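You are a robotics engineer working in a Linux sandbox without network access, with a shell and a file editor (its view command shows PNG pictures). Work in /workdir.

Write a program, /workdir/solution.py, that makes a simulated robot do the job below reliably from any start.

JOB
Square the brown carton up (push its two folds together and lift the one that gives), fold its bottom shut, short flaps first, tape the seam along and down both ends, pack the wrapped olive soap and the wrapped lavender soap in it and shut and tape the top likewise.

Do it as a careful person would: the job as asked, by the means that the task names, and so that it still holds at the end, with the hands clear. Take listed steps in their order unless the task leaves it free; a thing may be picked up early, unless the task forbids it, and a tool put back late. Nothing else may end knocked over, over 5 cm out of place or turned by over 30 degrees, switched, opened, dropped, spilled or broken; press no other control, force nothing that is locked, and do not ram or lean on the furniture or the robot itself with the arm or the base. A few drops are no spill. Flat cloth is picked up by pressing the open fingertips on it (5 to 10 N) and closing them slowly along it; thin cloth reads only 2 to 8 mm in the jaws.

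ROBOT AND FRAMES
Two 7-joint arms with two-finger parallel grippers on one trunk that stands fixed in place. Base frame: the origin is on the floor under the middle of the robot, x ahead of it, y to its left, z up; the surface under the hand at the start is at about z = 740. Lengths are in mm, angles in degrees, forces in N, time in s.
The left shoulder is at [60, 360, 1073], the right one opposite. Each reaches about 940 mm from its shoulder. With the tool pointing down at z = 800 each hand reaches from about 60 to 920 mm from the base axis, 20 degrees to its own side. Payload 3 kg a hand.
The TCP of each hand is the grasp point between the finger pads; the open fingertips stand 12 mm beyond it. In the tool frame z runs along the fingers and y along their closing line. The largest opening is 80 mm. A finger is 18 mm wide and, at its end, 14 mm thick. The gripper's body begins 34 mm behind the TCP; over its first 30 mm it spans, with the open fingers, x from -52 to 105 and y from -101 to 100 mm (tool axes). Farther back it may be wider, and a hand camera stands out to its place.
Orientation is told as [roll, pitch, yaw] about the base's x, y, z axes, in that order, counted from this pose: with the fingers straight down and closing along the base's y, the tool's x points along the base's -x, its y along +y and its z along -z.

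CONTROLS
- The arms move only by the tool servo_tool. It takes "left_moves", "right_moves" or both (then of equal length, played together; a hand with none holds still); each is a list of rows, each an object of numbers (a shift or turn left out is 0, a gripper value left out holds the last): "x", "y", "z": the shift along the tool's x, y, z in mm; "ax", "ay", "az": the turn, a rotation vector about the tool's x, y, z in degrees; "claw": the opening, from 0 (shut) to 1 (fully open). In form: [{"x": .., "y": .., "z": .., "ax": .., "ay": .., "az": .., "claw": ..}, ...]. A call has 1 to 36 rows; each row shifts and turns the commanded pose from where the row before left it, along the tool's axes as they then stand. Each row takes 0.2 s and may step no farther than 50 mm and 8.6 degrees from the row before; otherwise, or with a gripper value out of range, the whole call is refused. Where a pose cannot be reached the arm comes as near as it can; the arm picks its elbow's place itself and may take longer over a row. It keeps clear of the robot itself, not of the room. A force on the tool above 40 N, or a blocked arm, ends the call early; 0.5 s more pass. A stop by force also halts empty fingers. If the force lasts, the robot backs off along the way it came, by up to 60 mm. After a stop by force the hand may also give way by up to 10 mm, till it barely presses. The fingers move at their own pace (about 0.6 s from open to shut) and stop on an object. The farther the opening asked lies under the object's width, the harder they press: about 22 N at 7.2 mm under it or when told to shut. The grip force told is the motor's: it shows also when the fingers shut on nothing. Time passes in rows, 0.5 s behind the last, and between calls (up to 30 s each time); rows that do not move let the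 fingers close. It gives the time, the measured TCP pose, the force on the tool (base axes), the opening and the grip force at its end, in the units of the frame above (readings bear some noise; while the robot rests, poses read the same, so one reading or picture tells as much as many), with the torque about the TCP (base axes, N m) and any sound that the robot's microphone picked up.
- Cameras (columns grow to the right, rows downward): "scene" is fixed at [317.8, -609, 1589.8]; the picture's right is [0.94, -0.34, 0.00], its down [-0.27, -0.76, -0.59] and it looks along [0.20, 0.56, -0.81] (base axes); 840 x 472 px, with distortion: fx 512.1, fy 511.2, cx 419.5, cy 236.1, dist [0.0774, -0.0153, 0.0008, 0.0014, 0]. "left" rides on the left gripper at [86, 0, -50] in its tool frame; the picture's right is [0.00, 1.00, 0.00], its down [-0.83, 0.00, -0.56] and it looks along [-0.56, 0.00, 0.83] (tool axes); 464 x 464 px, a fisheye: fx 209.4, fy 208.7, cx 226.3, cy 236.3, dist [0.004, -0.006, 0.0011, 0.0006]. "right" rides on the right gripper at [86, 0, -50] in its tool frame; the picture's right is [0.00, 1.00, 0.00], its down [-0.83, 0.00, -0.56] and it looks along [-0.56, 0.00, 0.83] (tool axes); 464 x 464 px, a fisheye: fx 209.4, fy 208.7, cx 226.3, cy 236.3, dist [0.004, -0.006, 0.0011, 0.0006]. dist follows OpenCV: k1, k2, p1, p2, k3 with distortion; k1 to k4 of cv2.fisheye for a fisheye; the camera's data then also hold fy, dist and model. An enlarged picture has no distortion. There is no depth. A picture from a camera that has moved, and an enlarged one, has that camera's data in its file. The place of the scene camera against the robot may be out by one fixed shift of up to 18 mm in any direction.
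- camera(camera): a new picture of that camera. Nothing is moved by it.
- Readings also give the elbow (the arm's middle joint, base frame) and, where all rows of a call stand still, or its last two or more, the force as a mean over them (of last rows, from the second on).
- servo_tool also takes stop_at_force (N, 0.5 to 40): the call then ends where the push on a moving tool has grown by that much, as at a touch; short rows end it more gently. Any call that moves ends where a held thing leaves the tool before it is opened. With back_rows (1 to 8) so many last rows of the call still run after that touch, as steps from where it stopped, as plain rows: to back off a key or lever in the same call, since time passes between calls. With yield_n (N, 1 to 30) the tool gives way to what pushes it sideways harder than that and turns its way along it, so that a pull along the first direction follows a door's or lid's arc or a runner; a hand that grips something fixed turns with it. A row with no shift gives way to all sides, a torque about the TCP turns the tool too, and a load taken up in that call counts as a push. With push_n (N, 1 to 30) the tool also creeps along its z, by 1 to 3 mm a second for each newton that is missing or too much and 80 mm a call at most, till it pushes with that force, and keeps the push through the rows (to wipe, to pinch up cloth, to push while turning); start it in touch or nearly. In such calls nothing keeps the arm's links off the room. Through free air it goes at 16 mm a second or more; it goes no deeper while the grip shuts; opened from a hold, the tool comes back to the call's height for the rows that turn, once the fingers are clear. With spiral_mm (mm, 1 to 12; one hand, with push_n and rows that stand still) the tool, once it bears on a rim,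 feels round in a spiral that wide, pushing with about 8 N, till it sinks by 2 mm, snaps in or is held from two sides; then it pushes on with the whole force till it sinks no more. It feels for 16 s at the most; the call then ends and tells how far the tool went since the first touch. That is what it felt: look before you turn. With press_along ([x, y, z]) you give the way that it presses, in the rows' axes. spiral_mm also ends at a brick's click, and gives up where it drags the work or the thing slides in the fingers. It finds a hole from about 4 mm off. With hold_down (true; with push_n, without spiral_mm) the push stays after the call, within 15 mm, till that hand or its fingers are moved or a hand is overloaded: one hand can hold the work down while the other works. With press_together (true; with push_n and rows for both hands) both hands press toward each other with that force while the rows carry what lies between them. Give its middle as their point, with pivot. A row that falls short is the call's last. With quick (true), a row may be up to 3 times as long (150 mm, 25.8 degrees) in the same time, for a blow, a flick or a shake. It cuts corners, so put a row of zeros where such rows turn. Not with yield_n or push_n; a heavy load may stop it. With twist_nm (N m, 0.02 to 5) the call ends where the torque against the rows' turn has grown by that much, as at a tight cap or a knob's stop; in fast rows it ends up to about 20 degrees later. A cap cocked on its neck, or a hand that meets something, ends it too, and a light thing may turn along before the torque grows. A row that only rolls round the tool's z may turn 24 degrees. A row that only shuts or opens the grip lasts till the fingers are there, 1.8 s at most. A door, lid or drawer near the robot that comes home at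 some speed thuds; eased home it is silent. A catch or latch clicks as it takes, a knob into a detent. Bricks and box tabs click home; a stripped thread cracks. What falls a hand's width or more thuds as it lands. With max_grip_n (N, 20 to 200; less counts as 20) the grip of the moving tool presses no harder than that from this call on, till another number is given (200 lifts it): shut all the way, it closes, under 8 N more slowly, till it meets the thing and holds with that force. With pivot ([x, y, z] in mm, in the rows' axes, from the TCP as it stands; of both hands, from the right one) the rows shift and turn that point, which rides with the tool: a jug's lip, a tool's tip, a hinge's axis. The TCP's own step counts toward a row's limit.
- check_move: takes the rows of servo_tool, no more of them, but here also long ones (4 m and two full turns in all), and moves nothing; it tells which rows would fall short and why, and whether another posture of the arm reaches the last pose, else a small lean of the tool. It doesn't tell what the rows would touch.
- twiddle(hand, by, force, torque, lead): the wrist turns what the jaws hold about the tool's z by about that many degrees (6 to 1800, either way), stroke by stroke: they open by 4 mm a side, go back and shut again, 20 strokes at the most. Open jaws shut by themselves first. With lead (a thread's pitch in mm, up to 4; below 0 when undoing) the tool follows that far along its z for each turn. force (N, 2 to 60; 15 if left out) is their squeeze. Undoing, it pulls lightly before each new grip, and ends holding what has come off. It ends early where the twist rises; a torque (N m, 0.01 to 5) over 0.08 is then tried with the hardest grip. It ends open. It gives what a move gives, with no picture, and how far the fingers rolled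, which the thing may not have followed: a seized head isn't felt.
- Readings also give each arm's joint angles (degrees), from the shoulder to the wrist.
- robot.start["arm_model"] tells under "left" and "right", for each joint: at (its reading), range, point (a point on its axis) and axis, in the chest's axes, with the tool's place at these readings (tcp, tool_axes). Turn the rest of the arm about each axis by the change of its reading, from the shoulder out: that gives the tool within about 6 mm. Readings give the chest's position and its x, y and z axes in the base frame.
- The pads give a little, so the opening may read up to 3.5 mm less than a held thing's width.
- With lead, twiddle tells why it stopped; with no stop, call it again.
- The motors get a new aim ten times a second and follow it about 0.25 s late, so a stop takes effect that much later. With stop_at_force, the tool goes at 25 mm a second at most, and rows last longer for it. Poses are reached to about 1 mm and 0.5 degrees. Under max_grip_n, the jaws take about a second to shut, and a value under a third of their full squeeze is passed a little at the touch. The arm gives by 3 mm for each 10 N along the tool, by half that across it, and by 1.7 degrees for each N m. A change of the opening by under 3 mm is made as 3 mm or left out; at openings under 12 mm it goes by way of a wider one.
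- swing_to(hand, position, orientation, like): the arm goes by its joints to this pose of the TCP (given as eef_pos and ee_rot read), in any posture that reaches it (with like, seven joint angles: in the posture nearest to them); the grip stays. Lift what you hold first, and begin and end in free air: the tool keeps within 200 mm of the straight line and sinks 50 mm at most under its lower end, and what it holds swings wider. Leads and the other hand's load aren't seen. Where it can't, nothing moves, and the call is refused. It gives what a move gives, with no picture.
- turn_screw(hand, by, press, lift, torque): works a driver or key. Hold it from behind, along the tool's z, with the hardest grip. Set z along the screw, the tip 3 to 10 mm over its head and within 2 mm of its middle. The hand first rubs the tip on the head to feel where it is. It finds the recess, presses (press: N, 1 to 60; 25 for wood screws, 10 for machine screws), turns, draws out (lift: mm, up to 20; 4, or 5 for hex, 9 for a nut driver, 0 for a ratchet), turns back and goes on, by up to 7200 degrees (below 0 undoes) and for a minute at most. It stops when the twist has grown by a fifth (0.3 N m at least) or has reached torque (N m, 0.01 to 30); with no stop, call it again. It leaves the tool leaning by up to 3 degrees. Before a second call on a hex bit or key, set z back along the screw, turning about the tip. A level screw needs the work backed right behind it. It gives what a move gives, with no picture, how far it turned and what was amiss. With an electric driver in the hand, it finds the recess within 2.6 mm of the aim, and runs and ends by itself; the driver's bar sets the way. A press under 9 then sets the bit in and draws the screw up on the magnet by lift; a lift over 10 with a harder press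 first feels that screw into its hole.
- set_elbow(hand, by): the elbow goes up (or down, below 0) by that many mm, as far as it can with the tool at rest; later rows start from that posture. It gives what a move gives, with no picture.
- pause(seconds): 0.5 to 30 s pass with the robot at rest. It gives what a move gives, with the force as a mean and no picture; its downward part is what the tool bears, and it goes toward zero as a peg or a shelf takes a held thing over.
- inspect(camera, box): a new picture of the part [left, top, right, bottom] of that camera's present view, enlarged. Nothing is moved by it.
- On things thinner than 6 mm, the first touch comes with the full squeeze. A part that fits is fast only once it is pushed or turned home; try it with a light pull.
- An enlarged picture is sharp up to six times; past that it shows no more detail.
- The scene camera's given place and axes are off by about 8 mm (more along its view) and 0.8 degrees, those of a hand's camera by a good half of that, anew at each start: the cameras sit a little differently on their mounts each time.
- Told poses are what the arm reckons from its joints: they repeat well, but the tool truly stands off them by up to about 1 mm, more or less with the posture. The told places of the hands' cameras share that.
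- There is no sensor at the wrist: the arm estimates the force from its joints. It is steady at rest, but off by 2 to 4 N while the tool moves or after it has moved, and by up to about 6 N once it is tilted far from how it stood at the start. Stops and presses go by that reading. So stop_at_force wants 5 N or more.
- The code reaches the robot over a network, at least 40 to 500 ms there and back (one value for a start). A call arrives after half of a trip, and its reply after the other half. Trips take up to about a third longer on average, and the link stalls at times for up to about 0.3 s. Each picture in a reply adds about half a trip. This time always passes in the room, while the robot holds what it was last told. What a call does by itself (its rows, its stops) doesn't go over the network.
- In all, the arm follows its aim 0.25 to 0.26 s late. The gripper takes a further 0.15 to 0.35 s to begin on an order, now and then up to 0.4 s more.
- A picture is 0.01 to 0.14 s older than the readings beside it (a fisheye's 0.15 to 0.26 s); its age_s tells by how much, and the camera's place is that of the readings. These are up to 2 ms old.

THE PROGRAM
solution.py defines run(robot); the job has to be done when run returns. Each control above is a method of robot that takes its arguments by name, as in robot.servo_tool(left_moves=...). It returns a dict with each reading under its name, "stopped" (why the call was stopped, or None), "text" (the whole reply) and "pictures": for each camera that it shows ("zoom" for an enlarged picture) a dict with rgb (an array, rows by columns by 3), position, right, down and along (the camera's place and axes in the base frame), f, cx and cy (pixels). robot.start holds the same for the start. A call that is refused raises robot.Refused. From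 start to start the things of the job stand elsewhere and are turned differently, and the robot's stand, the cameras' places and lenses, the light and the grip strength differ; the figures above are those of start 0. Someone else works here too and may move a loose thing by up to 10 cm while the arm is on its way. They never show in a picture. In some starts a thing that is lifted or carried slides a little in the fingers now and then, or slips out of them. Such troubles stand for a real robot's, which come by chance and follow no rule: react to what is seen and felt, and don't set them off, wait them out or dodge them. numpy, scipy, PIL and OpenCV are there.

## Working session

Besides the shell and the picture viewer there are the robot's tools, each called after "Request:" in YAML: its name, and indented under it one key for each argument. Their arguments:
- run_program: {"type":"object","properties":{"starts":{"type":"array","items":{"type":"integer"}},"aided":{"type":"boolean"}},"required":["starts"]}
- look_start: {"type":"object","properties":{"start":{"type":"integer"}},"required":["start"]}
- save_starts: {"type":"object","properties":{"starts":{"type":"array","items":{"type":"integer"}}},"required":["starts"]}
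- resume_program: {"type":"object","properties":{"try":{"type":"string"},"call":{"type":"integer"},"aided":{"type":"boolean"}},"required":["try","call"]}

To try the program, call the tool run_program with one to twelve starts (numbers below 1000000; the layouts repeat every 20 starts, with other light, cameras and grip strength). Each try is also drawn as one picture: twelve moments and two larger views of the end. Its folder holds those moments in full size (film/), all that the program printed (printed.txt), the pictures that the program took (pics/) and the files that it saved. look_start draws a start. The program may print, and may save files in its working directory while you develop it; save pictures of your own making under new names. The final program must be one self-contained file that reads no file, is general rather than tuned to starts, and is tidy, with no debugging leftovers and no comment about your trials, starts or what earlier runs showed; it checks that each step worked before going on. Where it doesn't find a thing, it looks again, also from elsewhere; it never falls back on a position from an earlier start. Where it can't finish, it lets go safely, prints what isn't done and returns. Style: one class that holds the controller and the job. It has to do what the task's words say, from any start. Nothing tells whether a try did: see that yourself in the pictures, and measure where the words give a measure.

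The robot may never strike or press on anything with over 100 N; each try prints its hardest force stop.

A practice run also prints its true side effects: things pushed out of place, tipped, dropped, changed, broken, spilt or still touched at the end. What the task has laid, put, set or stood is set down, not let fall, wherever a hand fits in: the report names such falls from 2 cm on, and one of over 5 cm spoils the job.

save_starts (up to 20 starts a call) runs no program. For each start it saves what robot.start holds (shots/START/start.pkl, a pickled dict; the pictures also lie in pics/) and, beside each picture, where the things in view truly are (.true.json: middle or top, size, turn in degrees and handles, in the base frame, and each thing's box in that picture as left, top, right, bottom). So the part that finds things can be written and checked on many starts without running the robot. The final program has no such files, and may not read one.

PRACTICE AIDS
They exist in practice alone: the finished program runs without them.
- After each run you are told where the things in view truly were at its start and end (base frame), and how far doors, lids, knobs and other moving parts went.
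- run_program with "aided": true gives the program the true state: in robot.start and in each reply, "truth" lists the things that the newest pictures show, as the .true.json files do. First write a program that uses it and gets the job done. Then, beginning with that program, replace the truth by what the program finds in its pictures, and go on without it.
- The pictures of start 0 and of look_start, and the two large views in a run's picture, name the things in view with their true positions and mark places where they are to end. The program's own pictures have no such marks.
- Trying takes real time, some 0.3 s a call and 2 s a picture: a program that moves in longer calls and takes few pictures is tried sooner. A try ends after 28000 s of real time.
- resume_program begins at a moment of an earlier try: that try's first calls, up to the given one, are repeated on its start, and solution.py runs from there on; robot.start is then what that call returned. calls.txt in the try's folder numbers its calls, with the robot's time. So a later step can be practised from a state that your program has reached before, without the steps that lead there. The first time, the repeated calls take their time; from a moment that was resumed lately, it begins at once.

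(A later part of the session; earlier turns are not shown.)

Request:
run_program:
  starts: [35,36,38,21,23,32]

```text
start 35: the program ran to its end; ended at 1055 s after 656 calls; force stops 1, the hardest at 40 N; side effects: parcel gun is still touched; picture: runs/056_start35/film.png
truly, at the start (base frame, mm): wrapped olive soap middle [453.0, 1.0, 760.0], turned 64.0 degrees; brown carton inside top [440.0, -230.0, 818.0], turned -100.0 degrees; wrapped lavender soap middle [626.0, 79.0, 760.0], turned 110.0 degrees; brown carton back wall middle [457.0, -386.0, 751.0], turned to 178.0 degrees (shut 90.0, open 0.0); brown carton back bottom flap middle [369.0, -370.0, 751.0], turned to 0.0 degrees (shut 90.0, open 0.0); brown carton right wall middle [450.0, -421.0, 744.0], turned to 2.0 degrees (shut 90.0, open 0.0); brown carton back top flap middle [544.0, -402.0, 751.0], turned to 0.0 degrees (shut 90.0, open 0.0); brown carton right bottom flap middle [367.0, -405.0, 744.0], turned to -0.0 degrees (shut 90.0, open 0.0); brown carton right top flap middle [534.0, -436.0, 744.0], turned to -0.0 degrees (shut 90.0, open 0.0); brown carton left wall middle [490.0, -204.0, 748.0], turned to 2.0 degrees (shut 90.0, open 0.0); brown carton front bottom flap middle [397.0, -222.0, 742.0], turned to 0.0 degrees (shut 90.0, open 0.0); brown carton front top flap middle [571.0, -255.0, 742.0], turned to 0.0 degrees (shut 90.0, open 0.0); brown carton left bottom flap middle [407.0, -189.0, 748.0], turned to 0.0 degrees (shut 90.0, open 0.0); brown carton left top flap middle [574.0, -219.0, 748.0], turned to 0.0 degrees (shut 90.0, open 0.0); red tape gun middle [589.0, -586.0, 769.0], turned 10.0 degrees
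truly, at the end (base frame, mm): brown carton middle [536.0, 59.0, 866.0], turned 18.0 degrees; wrapped olive soap middle [626.0, 380.0, 760.0], turned -180.0 degrees; brown carton inside top [512.0, 132.0, 911.0], turned 18.0 degrees; wrapped lavender soap middle [732.0, 280.0, 760.0], turned -180.0 degrees; brown carton back bottom flap middle [506.0, 171.0, 917.0], turned to 90.3 degrees (shut 90.0, open 0.0); brown carton left bottom flap middle [445.0, 108.0, 913.0], turned to 90.0 degrees (shut 90.0, open 0.0); brown carton front bottom flap middle [524.0, 95.0, 917.0], turned to 90.3 degrees (shut 90.0, open 0.0); brown carton right bottom flap middle [584.0, 158.0, 913.0], turned to 90.0 degrees (shut 90.0, open 0.0); brown carton back wall middle [494.0, 207.0, 866.0], turned to 92.6 degrees (shut 90.0, open 0.0); brown carton left wall middle [409.0, 98.0, 866.0], turned to 87.4 degrees (shut 90.0, open 0.0); brown carton right wall middle [621.0, 169.0, 866.0], turned to 87.4 degrees (shut 90.0, open 0.0); brown carton back top flap middle [494.0, 207.0, 778.0], turned to 0.6 degrees (shut 90.0, open 0.0); brown carton left top flap middle [409.0, 98.0, 782.0], turned to 0.2 degrees (shut 90.0, open 0.0); brown carton right top flap middle [621.0, 168.0, 782.0], turned to -0.0 degrees (shut 90.0, open 0.0); brown carton front top flap middle [536.0, 60.0, 778.0], turned to 1.7 degrees (shut 90.0, open 0.0); red tape gun middle [195.0, 10.0, 786.0], turned -7.0 degrees
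truly, parts that move: brown carton back wall turns from 90 (shut) to 0 (open) degrees: 178 at the start, 45.1 to 178 on the way, 92.6 at the end; brown carton back bottom flap turns from 90 (shut) to 0 (open) degrees: 0 at the start, -82.4 to 90.3 on the way, 90.3 at the end; brown carton right wall turns from 90 (shut) to 0 (open) degrees: 2 at the start, 2 to 134.9 on the way, 87.4 at the end; brown carton back top flap turns from 90 (shut) to 0 (open) degrees: 0 at the start, -0.4 to 2 on the way, 0.6 at the end; brown carton right bottom flap turns from 90 (shut) to 0 (open) degrees: -0 at the start, -0 to 168.8 on the way, 90 at the end; brown carton right top flap turns from 90 (shut) to 0 (open) degrees: -0 at the start, -0 to -0 on the way, -0 at the end; brown carton left wall turns from 90 (shut) to 0 (open) degrees: 2 at the start, 2 to 134.9 on the way, 87.4 at the end; brown carton front bottom flap turns from 90 (shut) to 0 (open) degrees: 0 at the start, -82 to 90.3 on the way, 90.3 at the end
FAILED a thing cannot be found any more

start 36: the program ran to its end; ended at 847 s after 388 calls; force stops 0; side effects: none; picture: runs/056_start36/film.png
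truly, at the start (base frame, mm): brown carton middle [588.0, -148.0, 742.0], turned -34.0 degrees; wrapped olive soap middle [490.0, 58.0, 760.0], turned 132.0 degrees; brown carton inside top [563.0, -185.0, 818.0], turned -34.0 degrees; wrapped lavender soap middle [744.0, 211.0, 760.0], turned 32.0 degrees; brown carton left bottom flap middle [511.0, -199.0, 748.0], turned to 0.0 degrees (shut 90.0, open 0.0); brown carton front bottom flap middle [538.0, -222.0, 742.0], turned to 0.0 degrees (shut 90.0, open 0.0); brown carton left wall middle [559.0, -129.0, 748.0], turned to 2.0 degrees (shut 90.0, open 0.0); brown carton left top flap middle [606.0, -58.0, 748.0], turned to 0.0 degrees (shut 90.0, open 0.0); brown carton back bottom flap middle [662.0, -306.0, 751.0], turned to 0.0 degrees (shut 90.0, open 0.0); brown carton front top flap middle [638.0, -75.0, 742.0], turned to 0.0 degrees (shut 90.0, open 0.0); brown carton back wall middle [712.0, -232.0, 751.0], turned to 178.0 degrees (shut 90.0, open 0.0); brown carton right bottom flap middle [693.0, -322.0, 744.0], turned to -0.0 degrees (shut 90.0, open 0.0); brown carton back top flap middle [762.0, -159.0, 751.0], turned to 0.0 degrees (shut 90.0, open 0.0)
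truly, at the end (base frame, mm): brown carton middle [573.0, 31.0, 792.0], turned -172.0 degrees; brown carton right top flap middle [488.0, 98.0, 839.0], turned to 90.0 degrees (shut 90.0, open 0.0); brown carton left top flap middle [634.0, 115.0, 839.0], turned to 90.0 degrees (shut 90.0, open 0.0); brown carton back top flap middle [554.0, 145.0, 843.0], turned to 90.3 degrees (shut 90.0, open 0.0); brown carton front top flap middle [568.0, 68.0, 843.0], turned to 90.3 degrees (shut 90.0, open 0.0); brown carton right wall middle [450.0, 92.0, 792.0], turned to 88.4 degrees (shut 90.0, open 0.0); brown carton left wall middle [672.0, 122.0, 792.0], turned to 88.4 degrees (shut 90.0, open 0.0); brown carton back wall middle [549.0, 182.0, 792.0], turned to 91.6 degrees (shut 90.0, open 0.0); brown carton front bottom flap middle [568.0, 68.0, 742.0], turned to 90.0 degrees (shut 90.0, open 0.0)
truly, parts that move: brown carton left bottom flap turns from 90 (shut) to 0 (open) degrees: 0 at the start, 0 to 166.7 on the way, 89.7 at the end; brown carton front bottom flap turns from 90 (shut) to 0 (open) degrees: 0 at the start, -80.9 to 90.3 on the way, 90 at the end; brown carton left wall turns from 90 (shut) to 0 (open) degrees: 2 at the start, 2 to 134.9 on the way, 88.4 at the end; brown carton left top flap turns from 90 (shut) to 0 (open) degrees: 0 at the start, 0 to 165.4 on the way, 90 at the end; brown carton back bottom flap turns from 90 (shut) to 0 (open) degrees: 0 at the start, -81.8 to 90.3 on the way, 90 at the end; brown carton front top flap turns from 90 (shut) to 0 (open) degrees: 0 at the start, -79.4 to 90.3 on the way, 90.3 at the end; brown carton back wall turns from 90 (shut) to 0 (open) degrees: 178 at the start, 45.1 to 178 on the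 way, 91.6 at the end; brown carton right bottom flap turns from 90 (shut) to 0 (open) degrees: -0 at the start, -0 to 169.4 on the way, 89.7 at the end

start 38: the program ran to its end; ended at 847 s after 430 calls; force stops 1, the hardest at 40 N; side effects: none; picture: runs/056_start38/film.png
truly, at the start (base frame, mm): brown carton middle [592.0, -258.0, 742.0], turned -82.0 degrees; wrapped olive soap middle [493.0, 34.0, 760.0], turned -84.0 degrees; brown carton inside top [548.0, -264.0, 818.0], turned -82.0 degrees; wrapped lavender soap middle [698.0, 42.0, 760.0], turned 47.0 degrees; brown carton back bottom flap middle [524.0, -419.0, 751.0], turned to 0.0 degrees (shut 90.0, open 0.0); brown carton back wall middle [612.0, -407.0, 751.0], turned to 178.0 degrees (shut 90.0, open 0.0); brown carton front bottom flap middle [504.0, -270.0, 742.0], turned to 0.0 degrees (shut 90.0, open 0.0); brown carton right bottom flap middle [533.0, -453.0, 744.0], turned to -0.0 degrees (shut 90.0, open 0.0); brown carton left bottom flap middle [503.0, -235.0, 748.0], turned to 0.0 degrees (shut 90.0, open 0.0); brown carton right wall middle [617.0, -442.0, 744.0], turned to 2.0 degrees (shut 90.0, open 0.0); brown carton left wall middle [588.0, -224.0, 748.0], turned to 2.0 degrees (shut 90.0, open 0.0); brown carton back top flap middle [700.0, -395.0, 751.0], turned to 0.0 degrees (shut 90.0, open 0.0); brown carton front top flap middle [680.0, -247.0, 742.0], turned to 0.0 degrees (shut 90.0, open 0.0); brown carton left top flap middle [672.0, -212.0, 748.0], turned to 0.0 degrees (shut 90.0, open 0.0); red tape gun middle [639.0, -636.0, 769.0], turned 10.0 degrees; leaflet middle [896.0, -297.0, 873.0], turned -92.0 degrees
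truly, at the end (base frame, mm): brown carton middle [572.0, 35.0, 792.0], turned -166.0 degrees; brown carton right top flap middle [480.0, 92.0, 839.0], turned to 90.0 degrees (shut 90.0, open 0.0); brown carton left top flap middle [623.0, 126.0, 839.0], turned to 90.0 degrees (shut 90.0, open 0.0); brown carton front top flap middle [563.0, 72.0, 843.0], turned to 90.3 degrees (shut 90.0, open 0.0); brown carton back top flap middle [541.0, 146.0, 843.0], turned to 90.3 degrees (shut 90.0, open 0.0); brown carton right wall middle [443.0, 82.0, 792.0], turned to 88.5 degrees (shut 90.0, open 0.0); brown carton left wall middle [660.0, 136.0, 792.0], turned to 88.5 degrees (shut 90.0, open 0.0); brown carton back wall middle [532.0, 183.0, 792.0], turned to 91.5 degrees (shut 90.0, open 0.0)
truly, parts that move: brown carton back bottom flap turns from 90 (shut) to 0 (open) degrees: 0 at the start, -83.9 to 90.3 on the way, 90 at the end; brown carton back wall turns from 90 (shut) to 0 (open) degrees: 178 at the start, 45.2 to 178 on the way, 91.5 at the end; brown carton front bottom flap turns from 90 (shut) to 0 (open) degrees: 0 at the start, -83 to 90.3 on the way, 90 at the end; brown carton right bottom flap turns from 90 (shut) to 0 (open) degrees: -0 at the start, -0 to 169.1 on the way, 89.7 at the end; brown carton left bottom flap turns from 90 (shut) to 0 (open) degrees: 0 at the start, 0 to 165.4 on the way, 89.7 at the end; brown carton right wall turns from 90 (shut) to 0 (open) degrees: 2 at the start, 2 to 134.8 on the way, 88.5 at the end; brown carton left wall turns from 90 (shut) to 0 (open) degrees: 2 at the start, 2 to 134.8 on the way, 88.5 at the end; brown carton back top flap turns from 90 (shut) to 0 (open) degrees: 0 at the start,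 -81.4 to 90.3 on the way, 90.3 at the end

start 21: the program ran to its end; ended at 1340 s after 624 calls; force stops 0; side effects: none; picture: runs/056_start21/film.png
truly, at the start (base frame, mm): brown carton middle [647.0, -207.0, 742.0], turned 110.0 degrees; wrapped olive soap middle [586.0, 151.0, 760.0], turned 123.0 degrees; brown carton inside top [689.0, -192.0, 818.0], turned 110.0 degrees; wrapped lavender soap middle [733.0, 171.0, 760.0], turned 41.0 degrees; brown carton left top flap middle [579.0, -269.0, 748.0], turned to 0.0 degrees (shut 90.0, open 0.0); brown carton front top flap middle [564.0, -238.0, 742.0], turned to 0.0 degrees (shut 90.0, open 0.0); brown carton left wall middle [659.0, -240.0, 748.0], turned to 2.0 degrees (shut 90.0, open 0.0); brown carton back top flap middle [513.0, -97.0, 751.0], turned to 0.0 degrees (shut 90.0, open 0.0); brown carton left bottom flap middle [739.0, -212.0, 748.0], turned to 0.0 degrees (shut 90.0, open 0.0); red tape gun middle [689.0, -536.0, 769.0], turned 10.0 degrees; brown carton front bottom flap middle [731.0, -177.0, 742.0], turned to 0.0 degrees (shut 90.0, open 0.0); brown carton back wall middle [596.0, -66.0, 751.0], turned to 178.0 degrees (shut 90.0, open 0.0); brown carton right top flap middle [504.0, -62.0, 744.0], turned to -0.0 degrees (shut 90.0, open 0.0); brown carton right wall middle [584.0, -33.0, 744.0], turned to 2.0 degrees (shut 90.0, open 0.0); brown carton back bottom flap middle [680.0, -36.0, 751.0], turned to 0.0 degrees (shut 90.0, open 0.0)
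truly, at the end (base frame, mm): brown carton middle [565.0, 36.0, 792.0], turned -174.0 degrees; brown carton left top flap middle [628.0, 119.0, 839.0], turned to 90.0 degrees (shut 90.0, open 0.0); brown carton right top flap middle [481.0, 106.0, 839.0], turned to 90.0 degrees (shut 90.0, open 0.0); brown carton back top flap middle [548.0, 151.0, 843.0], turned to 90.3 degrees (shut 90.0, open 0.0); brown carton front top flap middle [561.0, 74.0, 843.0], turned to 90.3 degrees (shut 90.0, open 0.0); brown carton left wall middle [666.0, 125.0, 792.0], turned to 88.1 degrees (shut 90.0, open 0.0); brown carton right wall middle [444.0, 101.0, 792.0], turned to 88.1 degrees (shut 90.0, open 0.0); brown carton back wall middle [544.0, 189.0, 792.0], turned to 91.9 degrees (shut 90.0, open 0.0); brown carton front bottom flap middle [561.0, 74.0, 742.0], turned to 90.0 degrees (shut 90.0, open 0.0)
truly, parts that move: brown carton left top flap turns from 90 (shut) to 0 (open) degrees: 0 at the start, 0 to 165.9 on the way, 90 at the end; brown carton front top flap turns from 90 (shut) to 0 (open) degrees: 0 at the start, -79.3 to 90.3 on the way, 90.3 at the end; brown carton left wall turns from 90 (shut) to 0 (open) degrees: 2 at the start, 2 to 134.9 on the way, 88.1 at the end; brown carton back top flap turns from 90 (shut) to 0 (open) degrees: 0 at the start, -83 to 90.3 on the way, 90.3 at the end; brown carton left bottom flap turns from 90 (shut) to 0 (open) degrees: 0 at the start, 0 to 165.9 on the way, 89.7 at the end; brown carton front bottom flap turns from 90 (shut) to 0 (open) degrees: 0 at the start, -82 to 90.3 on the way, 90 at the end; brown carton back wall turns from 90 (shut) to 0 (open) degrees: 178 at the start, 45.1 to 178 on the way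, 91.9 at the end; brown carton right top flap turns from 90 (shut) to 0 (open) degrees: -0 at the start, -0.1 to 167.1 on the way, 90 at the end

start 23: the program ran to its end; ended at 730 s after 319 calls; force stops 0; side effects: none; picture: runs/056_start23/film.png
truly, at the start (base frame, mm): brown carton middle [635.0, -75.0, 742.0], turned -90.0 degrees; wrapped olive soap middle [596.0, 251.0, 760.0], turned 125.0 degrees; brown carton inside top [590.0, -75.0, 818.0], turned -90.0 degrees; wrapped lavender soap middle [749.0, 149.0, 760.0], turned -112.0 degrees; brown carton back wall middle [635.0, -225.0, 751.0], turned to 178.0 degrees (shut 90.0, open 0.0); brown carton back bottom flap middle [546.0, -225.0, 751.0], turned to 0.0 degrees (shut 90.0, open 0.0); brown carton right wall middle [635.0, -260.0, 744.0], turned to 2.0 degrees (shut 90.0, open 0.0); brown carton right bottom flap middle [550.0, -260.0, 744.0], turned to -0.0 degrees (shut 90.0, open 0.0); brown carton back top flap middle [724.0, -225.0, 751.0], turned to 0.0 degrees (shut 90.0, open 0.0); brown carton right top flap middle [720.0, -260.0, 744.0], turned to -0.0 degrees (shut 90.0, open 0.0); brown carton front bottom flap middle [546.0, -75.0, 742.0], turned to 0.0 degrees (shut 90.0, open 0.0); brown carton left wall middle [635.0, -40.0, 748.0], turned to 2.0 degrees (shut 90.0, open 0.0); brown carton left bottom flap middle [550.0, -40.0, 748.0], turned to 0.0 degrees (shut 90.0, open 0.0); brown carton front top flap middle [724.0, -75.0, 742.0], turned to 0.0 degrees (shut 90.0, open 0.0); brown carton left top flap middle [720.0, -40.0, 748.0], turned to 0.0 degrees (shut 90.0, open 0.0); red tape gun middle [689.0, -486.0, 769.0], turned 10.0 degrees
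truly, at the end (base frame, mm): brown carton middle [573.0, 32.0, 792.0], turned -171.0 degrees; brown carton right top flap middle [487.0, 97.0, 839.0], turned to 90.0 degrees (shut 90.0, open 0.0); brown carton left top flap middle [633.0, 118.0, 839.0], turned to 90.0 degrees (shut 90.0, open 0.0); brown carton front top flap middle [567.0, 70.0, 843.0], turned to 90.3 degrees (shut 90.0, open 0.0); brown carton back top flap middle [552.0, 145.0, 843.0], turned to 90.3 degrees (shut 90.0, open 0.0); brown carton right wall middle [449.0, 91.0, 792.0], turned to 88.4 degrees (shut 90.0, open 0.0); brown carton left wall middle [670.0, 125.0, 792.0], turned to 88.4 degrees (shut 90.0, open 0.0); brown carton back wall middle [546.0, 183.0, 792.0], turned to 91.6 degrees (shut 90.0, open 0.0); brown carton front bottom flap middle [567.0, 70.0, 742.0], turned to 90.0 degrees (shut 90.0, open 0.0)
truly, parts that move: brown carton back wall turns from 90 (shut) to 0 (open) degrees: 178 at the start, 45.3 to 178 on the way, 91.6 at the end; brown carton back bottom flap turns from 90 (shut) to 0 (open) degrees: 0 at the start, -81 to 90.3 on the way, 90 at the end; brown carton right wall turns from 90 (shut) to 0 (open) degrees: 2 at the start, 2 to 134.7 on the way, 88.4 at the end; brown carton right bottom flap turns from 90 (shut) to 0 (open) degrees: -0 at the start, -0 to 169 on the way, 89.7 at the end; brown carton back top flap turns from 90 (shut) to 0 (open) degrees: 0 at the start, -82.9 to 90.3 on the way, 90.3 at the end; brown carton right top flap turns from 90 (shut) to 0 (open) degrees: -0 at the start, -0 to 164.3 on the way, 90 at the end; brown carton front bottom flap turns from 90 (shut) to 0 (open) degrees: 0 at the start, -81.6 to 90.3 on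 the way, 90 at the end; brown carton left wall turns from 90 (shut) to 0 (open) degrees: 2 at the start, 2 to 134.7 on the way, 88.4 at the end

start 32: the program ran to its end; ended at 800 s after 363 calls; force stops 0; side effects: none; picture: runs/056_start32/film.png
truly, at the start (base frame, mm): brown carton middle [481.0, -221.0, 742.0], turned -87.0 degrees; wrapped olive soap middle [437.0, -49.0, 760.0], turned -1.0 degrees; brown carton inside top [437.0, -223.0, 818.0], turned -87.0 degrees; wrapped lavender soap middle [634.0, 20.0, 760.0], turned 136.0 degrees; brown carton back bottom flap middle [402.0, -376.0, 751.0], turned to 0.0 degrees (shut 90.0, open 0.0); brown carton back wall middle [490.0, -370.0, 751.0], turned to 178.0 degrees (shut 90.0, open 0.0); brown carton front bottom flap middle [393.0, -226.0, 742.0], turned to 0.0 degrees (shut 90.0, open 0.0); brown carton right bottom flap middle [408.0, -410.0, 744.0], turned to -0.0 degrees (shut 90.0, open 0.0); brown carton left bottom flap middle [395.0, -191.0, 748.0], turned to 0.0 degrees (shut 90.0, open 0.0); brown carton right wall middle [493.0, -406.0, 744.0], turned to 2.0 degrees (shut 90.0, open 0.0); brown carton left wall middle [479.0, -186.0, 748.0], turned to 2.0 degrees (shut 90.0, open 0.0); brown carton back top flap middle [579.0, -365.0, 751.0], turned to 0.0 degrees (shut 90.0, open 0.0); brown carton front top flap middle [570.0, -215.0, 742.0], turned to 0.0 degrees (shut 90.0, open 0.0); brown carton right top flap middle [577.0, -400.0, 744.0], turned to -0.0 degrees (shut 90.0, open 0.0); brown carton left top flap middle [564.0, -180.0, 748.0], turned to 0.0 degrees (shut 90.0, open 0.0); red tape gun middle [589.0, -586.0, 769.0], turned 10.0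 degrees
truly, at the end (base frame, mm): brown carton middle [535.0, 28.0, 792.0], turned -176.0 degrees; brown carton right top flap middle [454.0, 101.0, 839.0], turned to 90.0 degrees (shut 90.0, open 0.0); brown carton left top flap middle [601.0, 108.0, 839.0], turned to 90.0 degrees (shut 90.0, open 0.0); brown carton front top flap middle [532.0, 66.0, 843.0], turned to 90.3 degrees (shut 90.0, open 0.0); brown carton back top flap middle [522.0, 143.0, 843.0], turned to 90.3 degrees (shut 90.0, open 0.0); brown carton left wall middle [639.0, 112.0, 792.0], turned to 87.9 degrees (shut 90.0, open 0.0); brown carton right wall middle [416.0, 97.0, 792.0], turned to 87.9 degrees (shut 90.0, open 0.0); brown carton back wall middle [519.0, 181.0, 792.0], turned to 92.1 degrees (shut 90.0, open 0.0)
truly, parts that move: brown carton back bottom flap turns from 90 (shut) to 0 (open) degrees: 0 at the start, -81.2 to 90.3 on the way, 90 at the end; brown carton back wall turns from 90 (shut) to 0 (open) degrees: 178 at the start, 45.1 to 178 on the way, 92.1 at the end; brown carton front bottom flap turns from 90 (shut) to 0 (open) degrees: 0 at the start, -83.3 to 90.3 on the way, 90 at the end; brown carton right bottom flap turns from 90 (shut) to 0 (open) degrees: -0 at the start, -0 to 169 on the way, 89.7 at the end; brown carton left bottom flap turns from 90 (shut) to 0 (open) degrees: 0 at the start, 0 to 167.9 on the way, 89.7 at the end; brown carton right wall turns from 90 (shut) to 0 (open) degrees: 2 at the start, 2 to 134.9 on the way, 87.9 at the end; brown carton left wall turns from 90 (shut) to 0 (open) degrees: 2 at the start, 2 to 134.9 on the way, 87.9 at the end; brown carton back top flap turns from 90 (shut) to 0 (open) degrees: 0 at the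 start, -82.2 to 90.3 on the way, 90.3 at the end
```

```bash
cd /workdir; cat > dev/s.sh <<'E'
#!/bin/sh
# troubles of a batch: s.sh RUN
for d in /workdir/runs/$1*; do echo "#### ${d##*/} $(grep -m1 '^grip' $d/log.txt)"; grep -E 'Trying|FAILED|limit at|left the tool|>>|REFUSED|^tape|grade|packed and' $d/log.txt | grep -v 'heard: snap' | sed -E 's/ +/ /g; s/\.0//g; s/\(the readings.*//; s/; the commanded.*//; s/stopped in //; s/approached as far as the arm can: //' | cut -c1-${2:-130}; done
E
sh dev/s.sh 056
```

```text
#### 056_start21 grip 19.9
 lavender grades [73. 63.]
Trying again, as the tape does not take hold.
tape [60. 63.] [[22, 16, 3, 1, 5], [38, 36, 39, 37, 34]]
Trying again, as the tape has gaps.
Trying again, as the tape does not take hold.
Trying again, as the tape does not take hold.
tape [58. 62.] [[17, 7, 6, 3, 2], [38, 38, 38, 35, 33]]
Trying again, as the tape has gaps.
tape [58. 63.] [[19, 9, 2, 3, 2], [39, 37, 38, 37, 36]]
Trying again, as the tape has gaps.
tape [60. 65.] [[14, 10, 15, 13, 10], [39, 38, 38, 36, 36]]
tape [56. 64.] [[25, 25, 32, 25, 27], [44, 39, 37, 38, 38]]
The carton is packed and taped shut.
#### 056_start23 grip 28.3
 lavender grades [71. 62.]
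tape [46. 48.] [[36, 35, 38, 37, 32], [38, 39, 39, 38, 36]]
tape [44. 46.] [[47, 46, 51, 45, 44], [41, 38, 37, 38, 37]]
The carton is packed and taped shut.
#### 056_start32 grip 33.9
 lavender grades [80. 63.]
Trying again, as the tape does not take hold.
tape [46. 49.] [[24, 24, 28, 26, 21], [39, 39, 37, 40, 37]]
tape [44. 47.] [[42, 46, 48, 41, 38], [41, 38, 37, 39, 41]]
The carton is packed and taped shut.
#### 056_start35 grip 31.7
 lavender grades [76. 60.]
 STOP 37 row 4 (left hand): the held thing left the tool
 STOP 175 row 12 (right hand): the force on the tool passed its limit at 40 N 
 STOP 176 row 5 (right hand): the held thing left the tool
 gun grade 0.27462066596321516
 gun grade 0.38937597176634614
 gun grade 0.28131194144649385
 gun grade 0.39501725869709264
 gun grade 0.28414243650941606
 gun grade 0.4308331134473038
 gun grade 0.258509421921158
 gun grade 0.4332635628085901
 gun grade 0.28725501360893924
 gun grade 0.43167057702431333
 gun grade 0.27765887120635857
 gun grade 0.4325350152524287
Trying again, as a thing cannot be found any more.
 gun grade 0.28355552351679925
 gun grade 0.3907597446560702
 gun grade 0.28140936795867
 gun grade 0.39602416823377906
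 gun grade 0.2782766948622113
 gun grade 0.43254333537614836
 gun grade 0.27264269874282937
 gun grade 0.4336052071993395
 gun grade 0.28023699603428637
 gun grade 0.3891633304515666
 gun grade 0.28061869520374594
 gun grade 0.4354678147540107
Trying again, as a thing cannot be found any more.
 gun grade 0.2794209253007235
 gun grade 0.4392562988265104
 gun grade 0.27349330462423443
 gun grade 0.4376735702805389
 gun grade 0.27064267275224596
 gun grade 0.4365895408120952
 gun grade 0.2714029730171978
 gun grade 0.439218944844485
 gun grade 0.27213645562835853
 gun grade 0.4386559648017075
 gun grade 0.2771613730583752
 gun grade 0.43744209466263845
Trying again, as a thing cannot be found any more.
 gun grade 0.2824792052552614
 gun grade 0.4431083303827522
 gun grade 0.25947827462550577
 gun grade 0.4437824832901508
 gun grade 0.2797857695956968
 gun grade 0.4454735169205254
 gun grade 0.28284489459707995
 gun grade 0.44450162840255714
 gun grade 0.282175404522211
 gun grade 0.44911448345118865
 gun grade 0.2656572186016114
 gun grade 0.4509296781570632
Trying again, as a thing cannot be found any more.
 gun grade 0.2751836417783078
 gun grade 0.4488299570419464
 gun grade 0.2694307029859872
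 gun grade 0.4444004724164131
 gun grade 0.27914266119313724
 gun grade 0.4519167317246042
 gun grade 0.2512672709192427
 gun grade 0.44552303493886725
 gun grade 0.27174208239447123
 gun grade 0.4518909703554372
 gun grade 0.2686075836037578
 gun grade 0.4482222256684284
Trying again, as a thing cannot be found any more.
 gun grade 0.2811717960526311
 gun grade 0.4506859825159394
 gun grade 0.28715623256581263
 gun grade 0.44518120985904464
 gun grade 0.2817180108955534
 gun grade 0.4483589575721009
 gun grade 0.287009488999739
 gun grade 0.4518482865941966
 gun grade 0.2801927411603159
 gun grade 0.4519682063312354
 gun grade 0.27140570392803454
 gun grade 0.4566516672367608
Trying again, as a thing cannot be found any more.
 gun grade 0.2816719934688069
 gun grade 0.4537831566384575
 gun grade 0
 gun grade 0.2790896963486117
 gun grade 0.4585917382650675
 gun grade 0.2790335722188586
 gun grade 0.4524168501931757
 gun grade 0.27905097138139456
 gun grade 0.45210936491826803
 gun grade 0.2834715985892683
 gun grade 0.45934498326900824
 gun grade 0.279997598995504
 gun grade 0.4519222459983394
Trying again, as a thing cannot be found any more.
 gun grade 0.27759651658474815
 gun grade 0.45019165897549007
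 gun grade 0.28650721467520873
 gun grade 0.45654934602678154
 gun grade 0
 gun grade 0.27082524348333037
 gun grade 0.4545405349085582
 gun grade 0.2791671597376532
 gun grade 0.4605118304771568
 gun grade 0.2690152814585892
 gun grade 0.4586366681685218
 gun grade 0.27586570257361387
 gun grade 0.4598083976647591
FAILED a thing cannot be found any more ['tape', 'persist', 'start_again', 'persist', 'return_gun', 'see_gun', 'search']
#### 056_start36 grip 30.9
 lavender grades [67. 59.]
 >> 160 heard: thud
Trying again, as the tape does not take hold.
 REFUSED right [ 816. -511.7 960. ] it found no way there; nothing moved
 >> 173 right hand out of reach, row 6 (row 6: the arm is stretched; short by 14 mm and 4 degrees)
tape [43. 49.] [[53, 48, 50, 50, 51], [33, 31, 34, 35, 32]]
tape [44. 48.] [[51, 53, 51, 50, 48], [37, 36, 35, 34, 34]]
The carton is packed and taped shut.
#### 056_start38 grip 32.7
 lavender grades [72. 60.]
 STOP 111 row 6 (right hand): the force on the tool passed its limit at 40 N 
 STOP 149 row 5 (right hand): the held thing left the tool
Trying again, as the right hand does not get through.
 gun grade 0.530938523757839
tape [46. 49.] [[33, 27, 26, 27, 25], [42, 35, 37, 37, 36]]
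 STOP 346 row 6 (right hand): the held thing left the tool
Trying again, as the right hand does not get through.
 gun grade 0.6617049433099551
tape [45. 47.] [[38, 39, 41, 37, 35], [38, 36, 34, 35, 35]]
The carton is packed and taped shut.
```

```bash
cd /workdir; wc -l src/*.py; ls runs | tail -12
```

```text
  230 src/a_head.py
  306 src/b_ctl.py
  172 src/c_survey.py
  137 src/d_square.py
  161 src/e_shut.py
  166 src/f_tape.py
   65 src/g_pack.py
   59 src/z_tail.py
 1296 total
053_start6
054_start6
055_start11
055_start14
055_start6
055_start9
056_start21
056_start23
056_start32
056_start35
056_start36
056_start38
```

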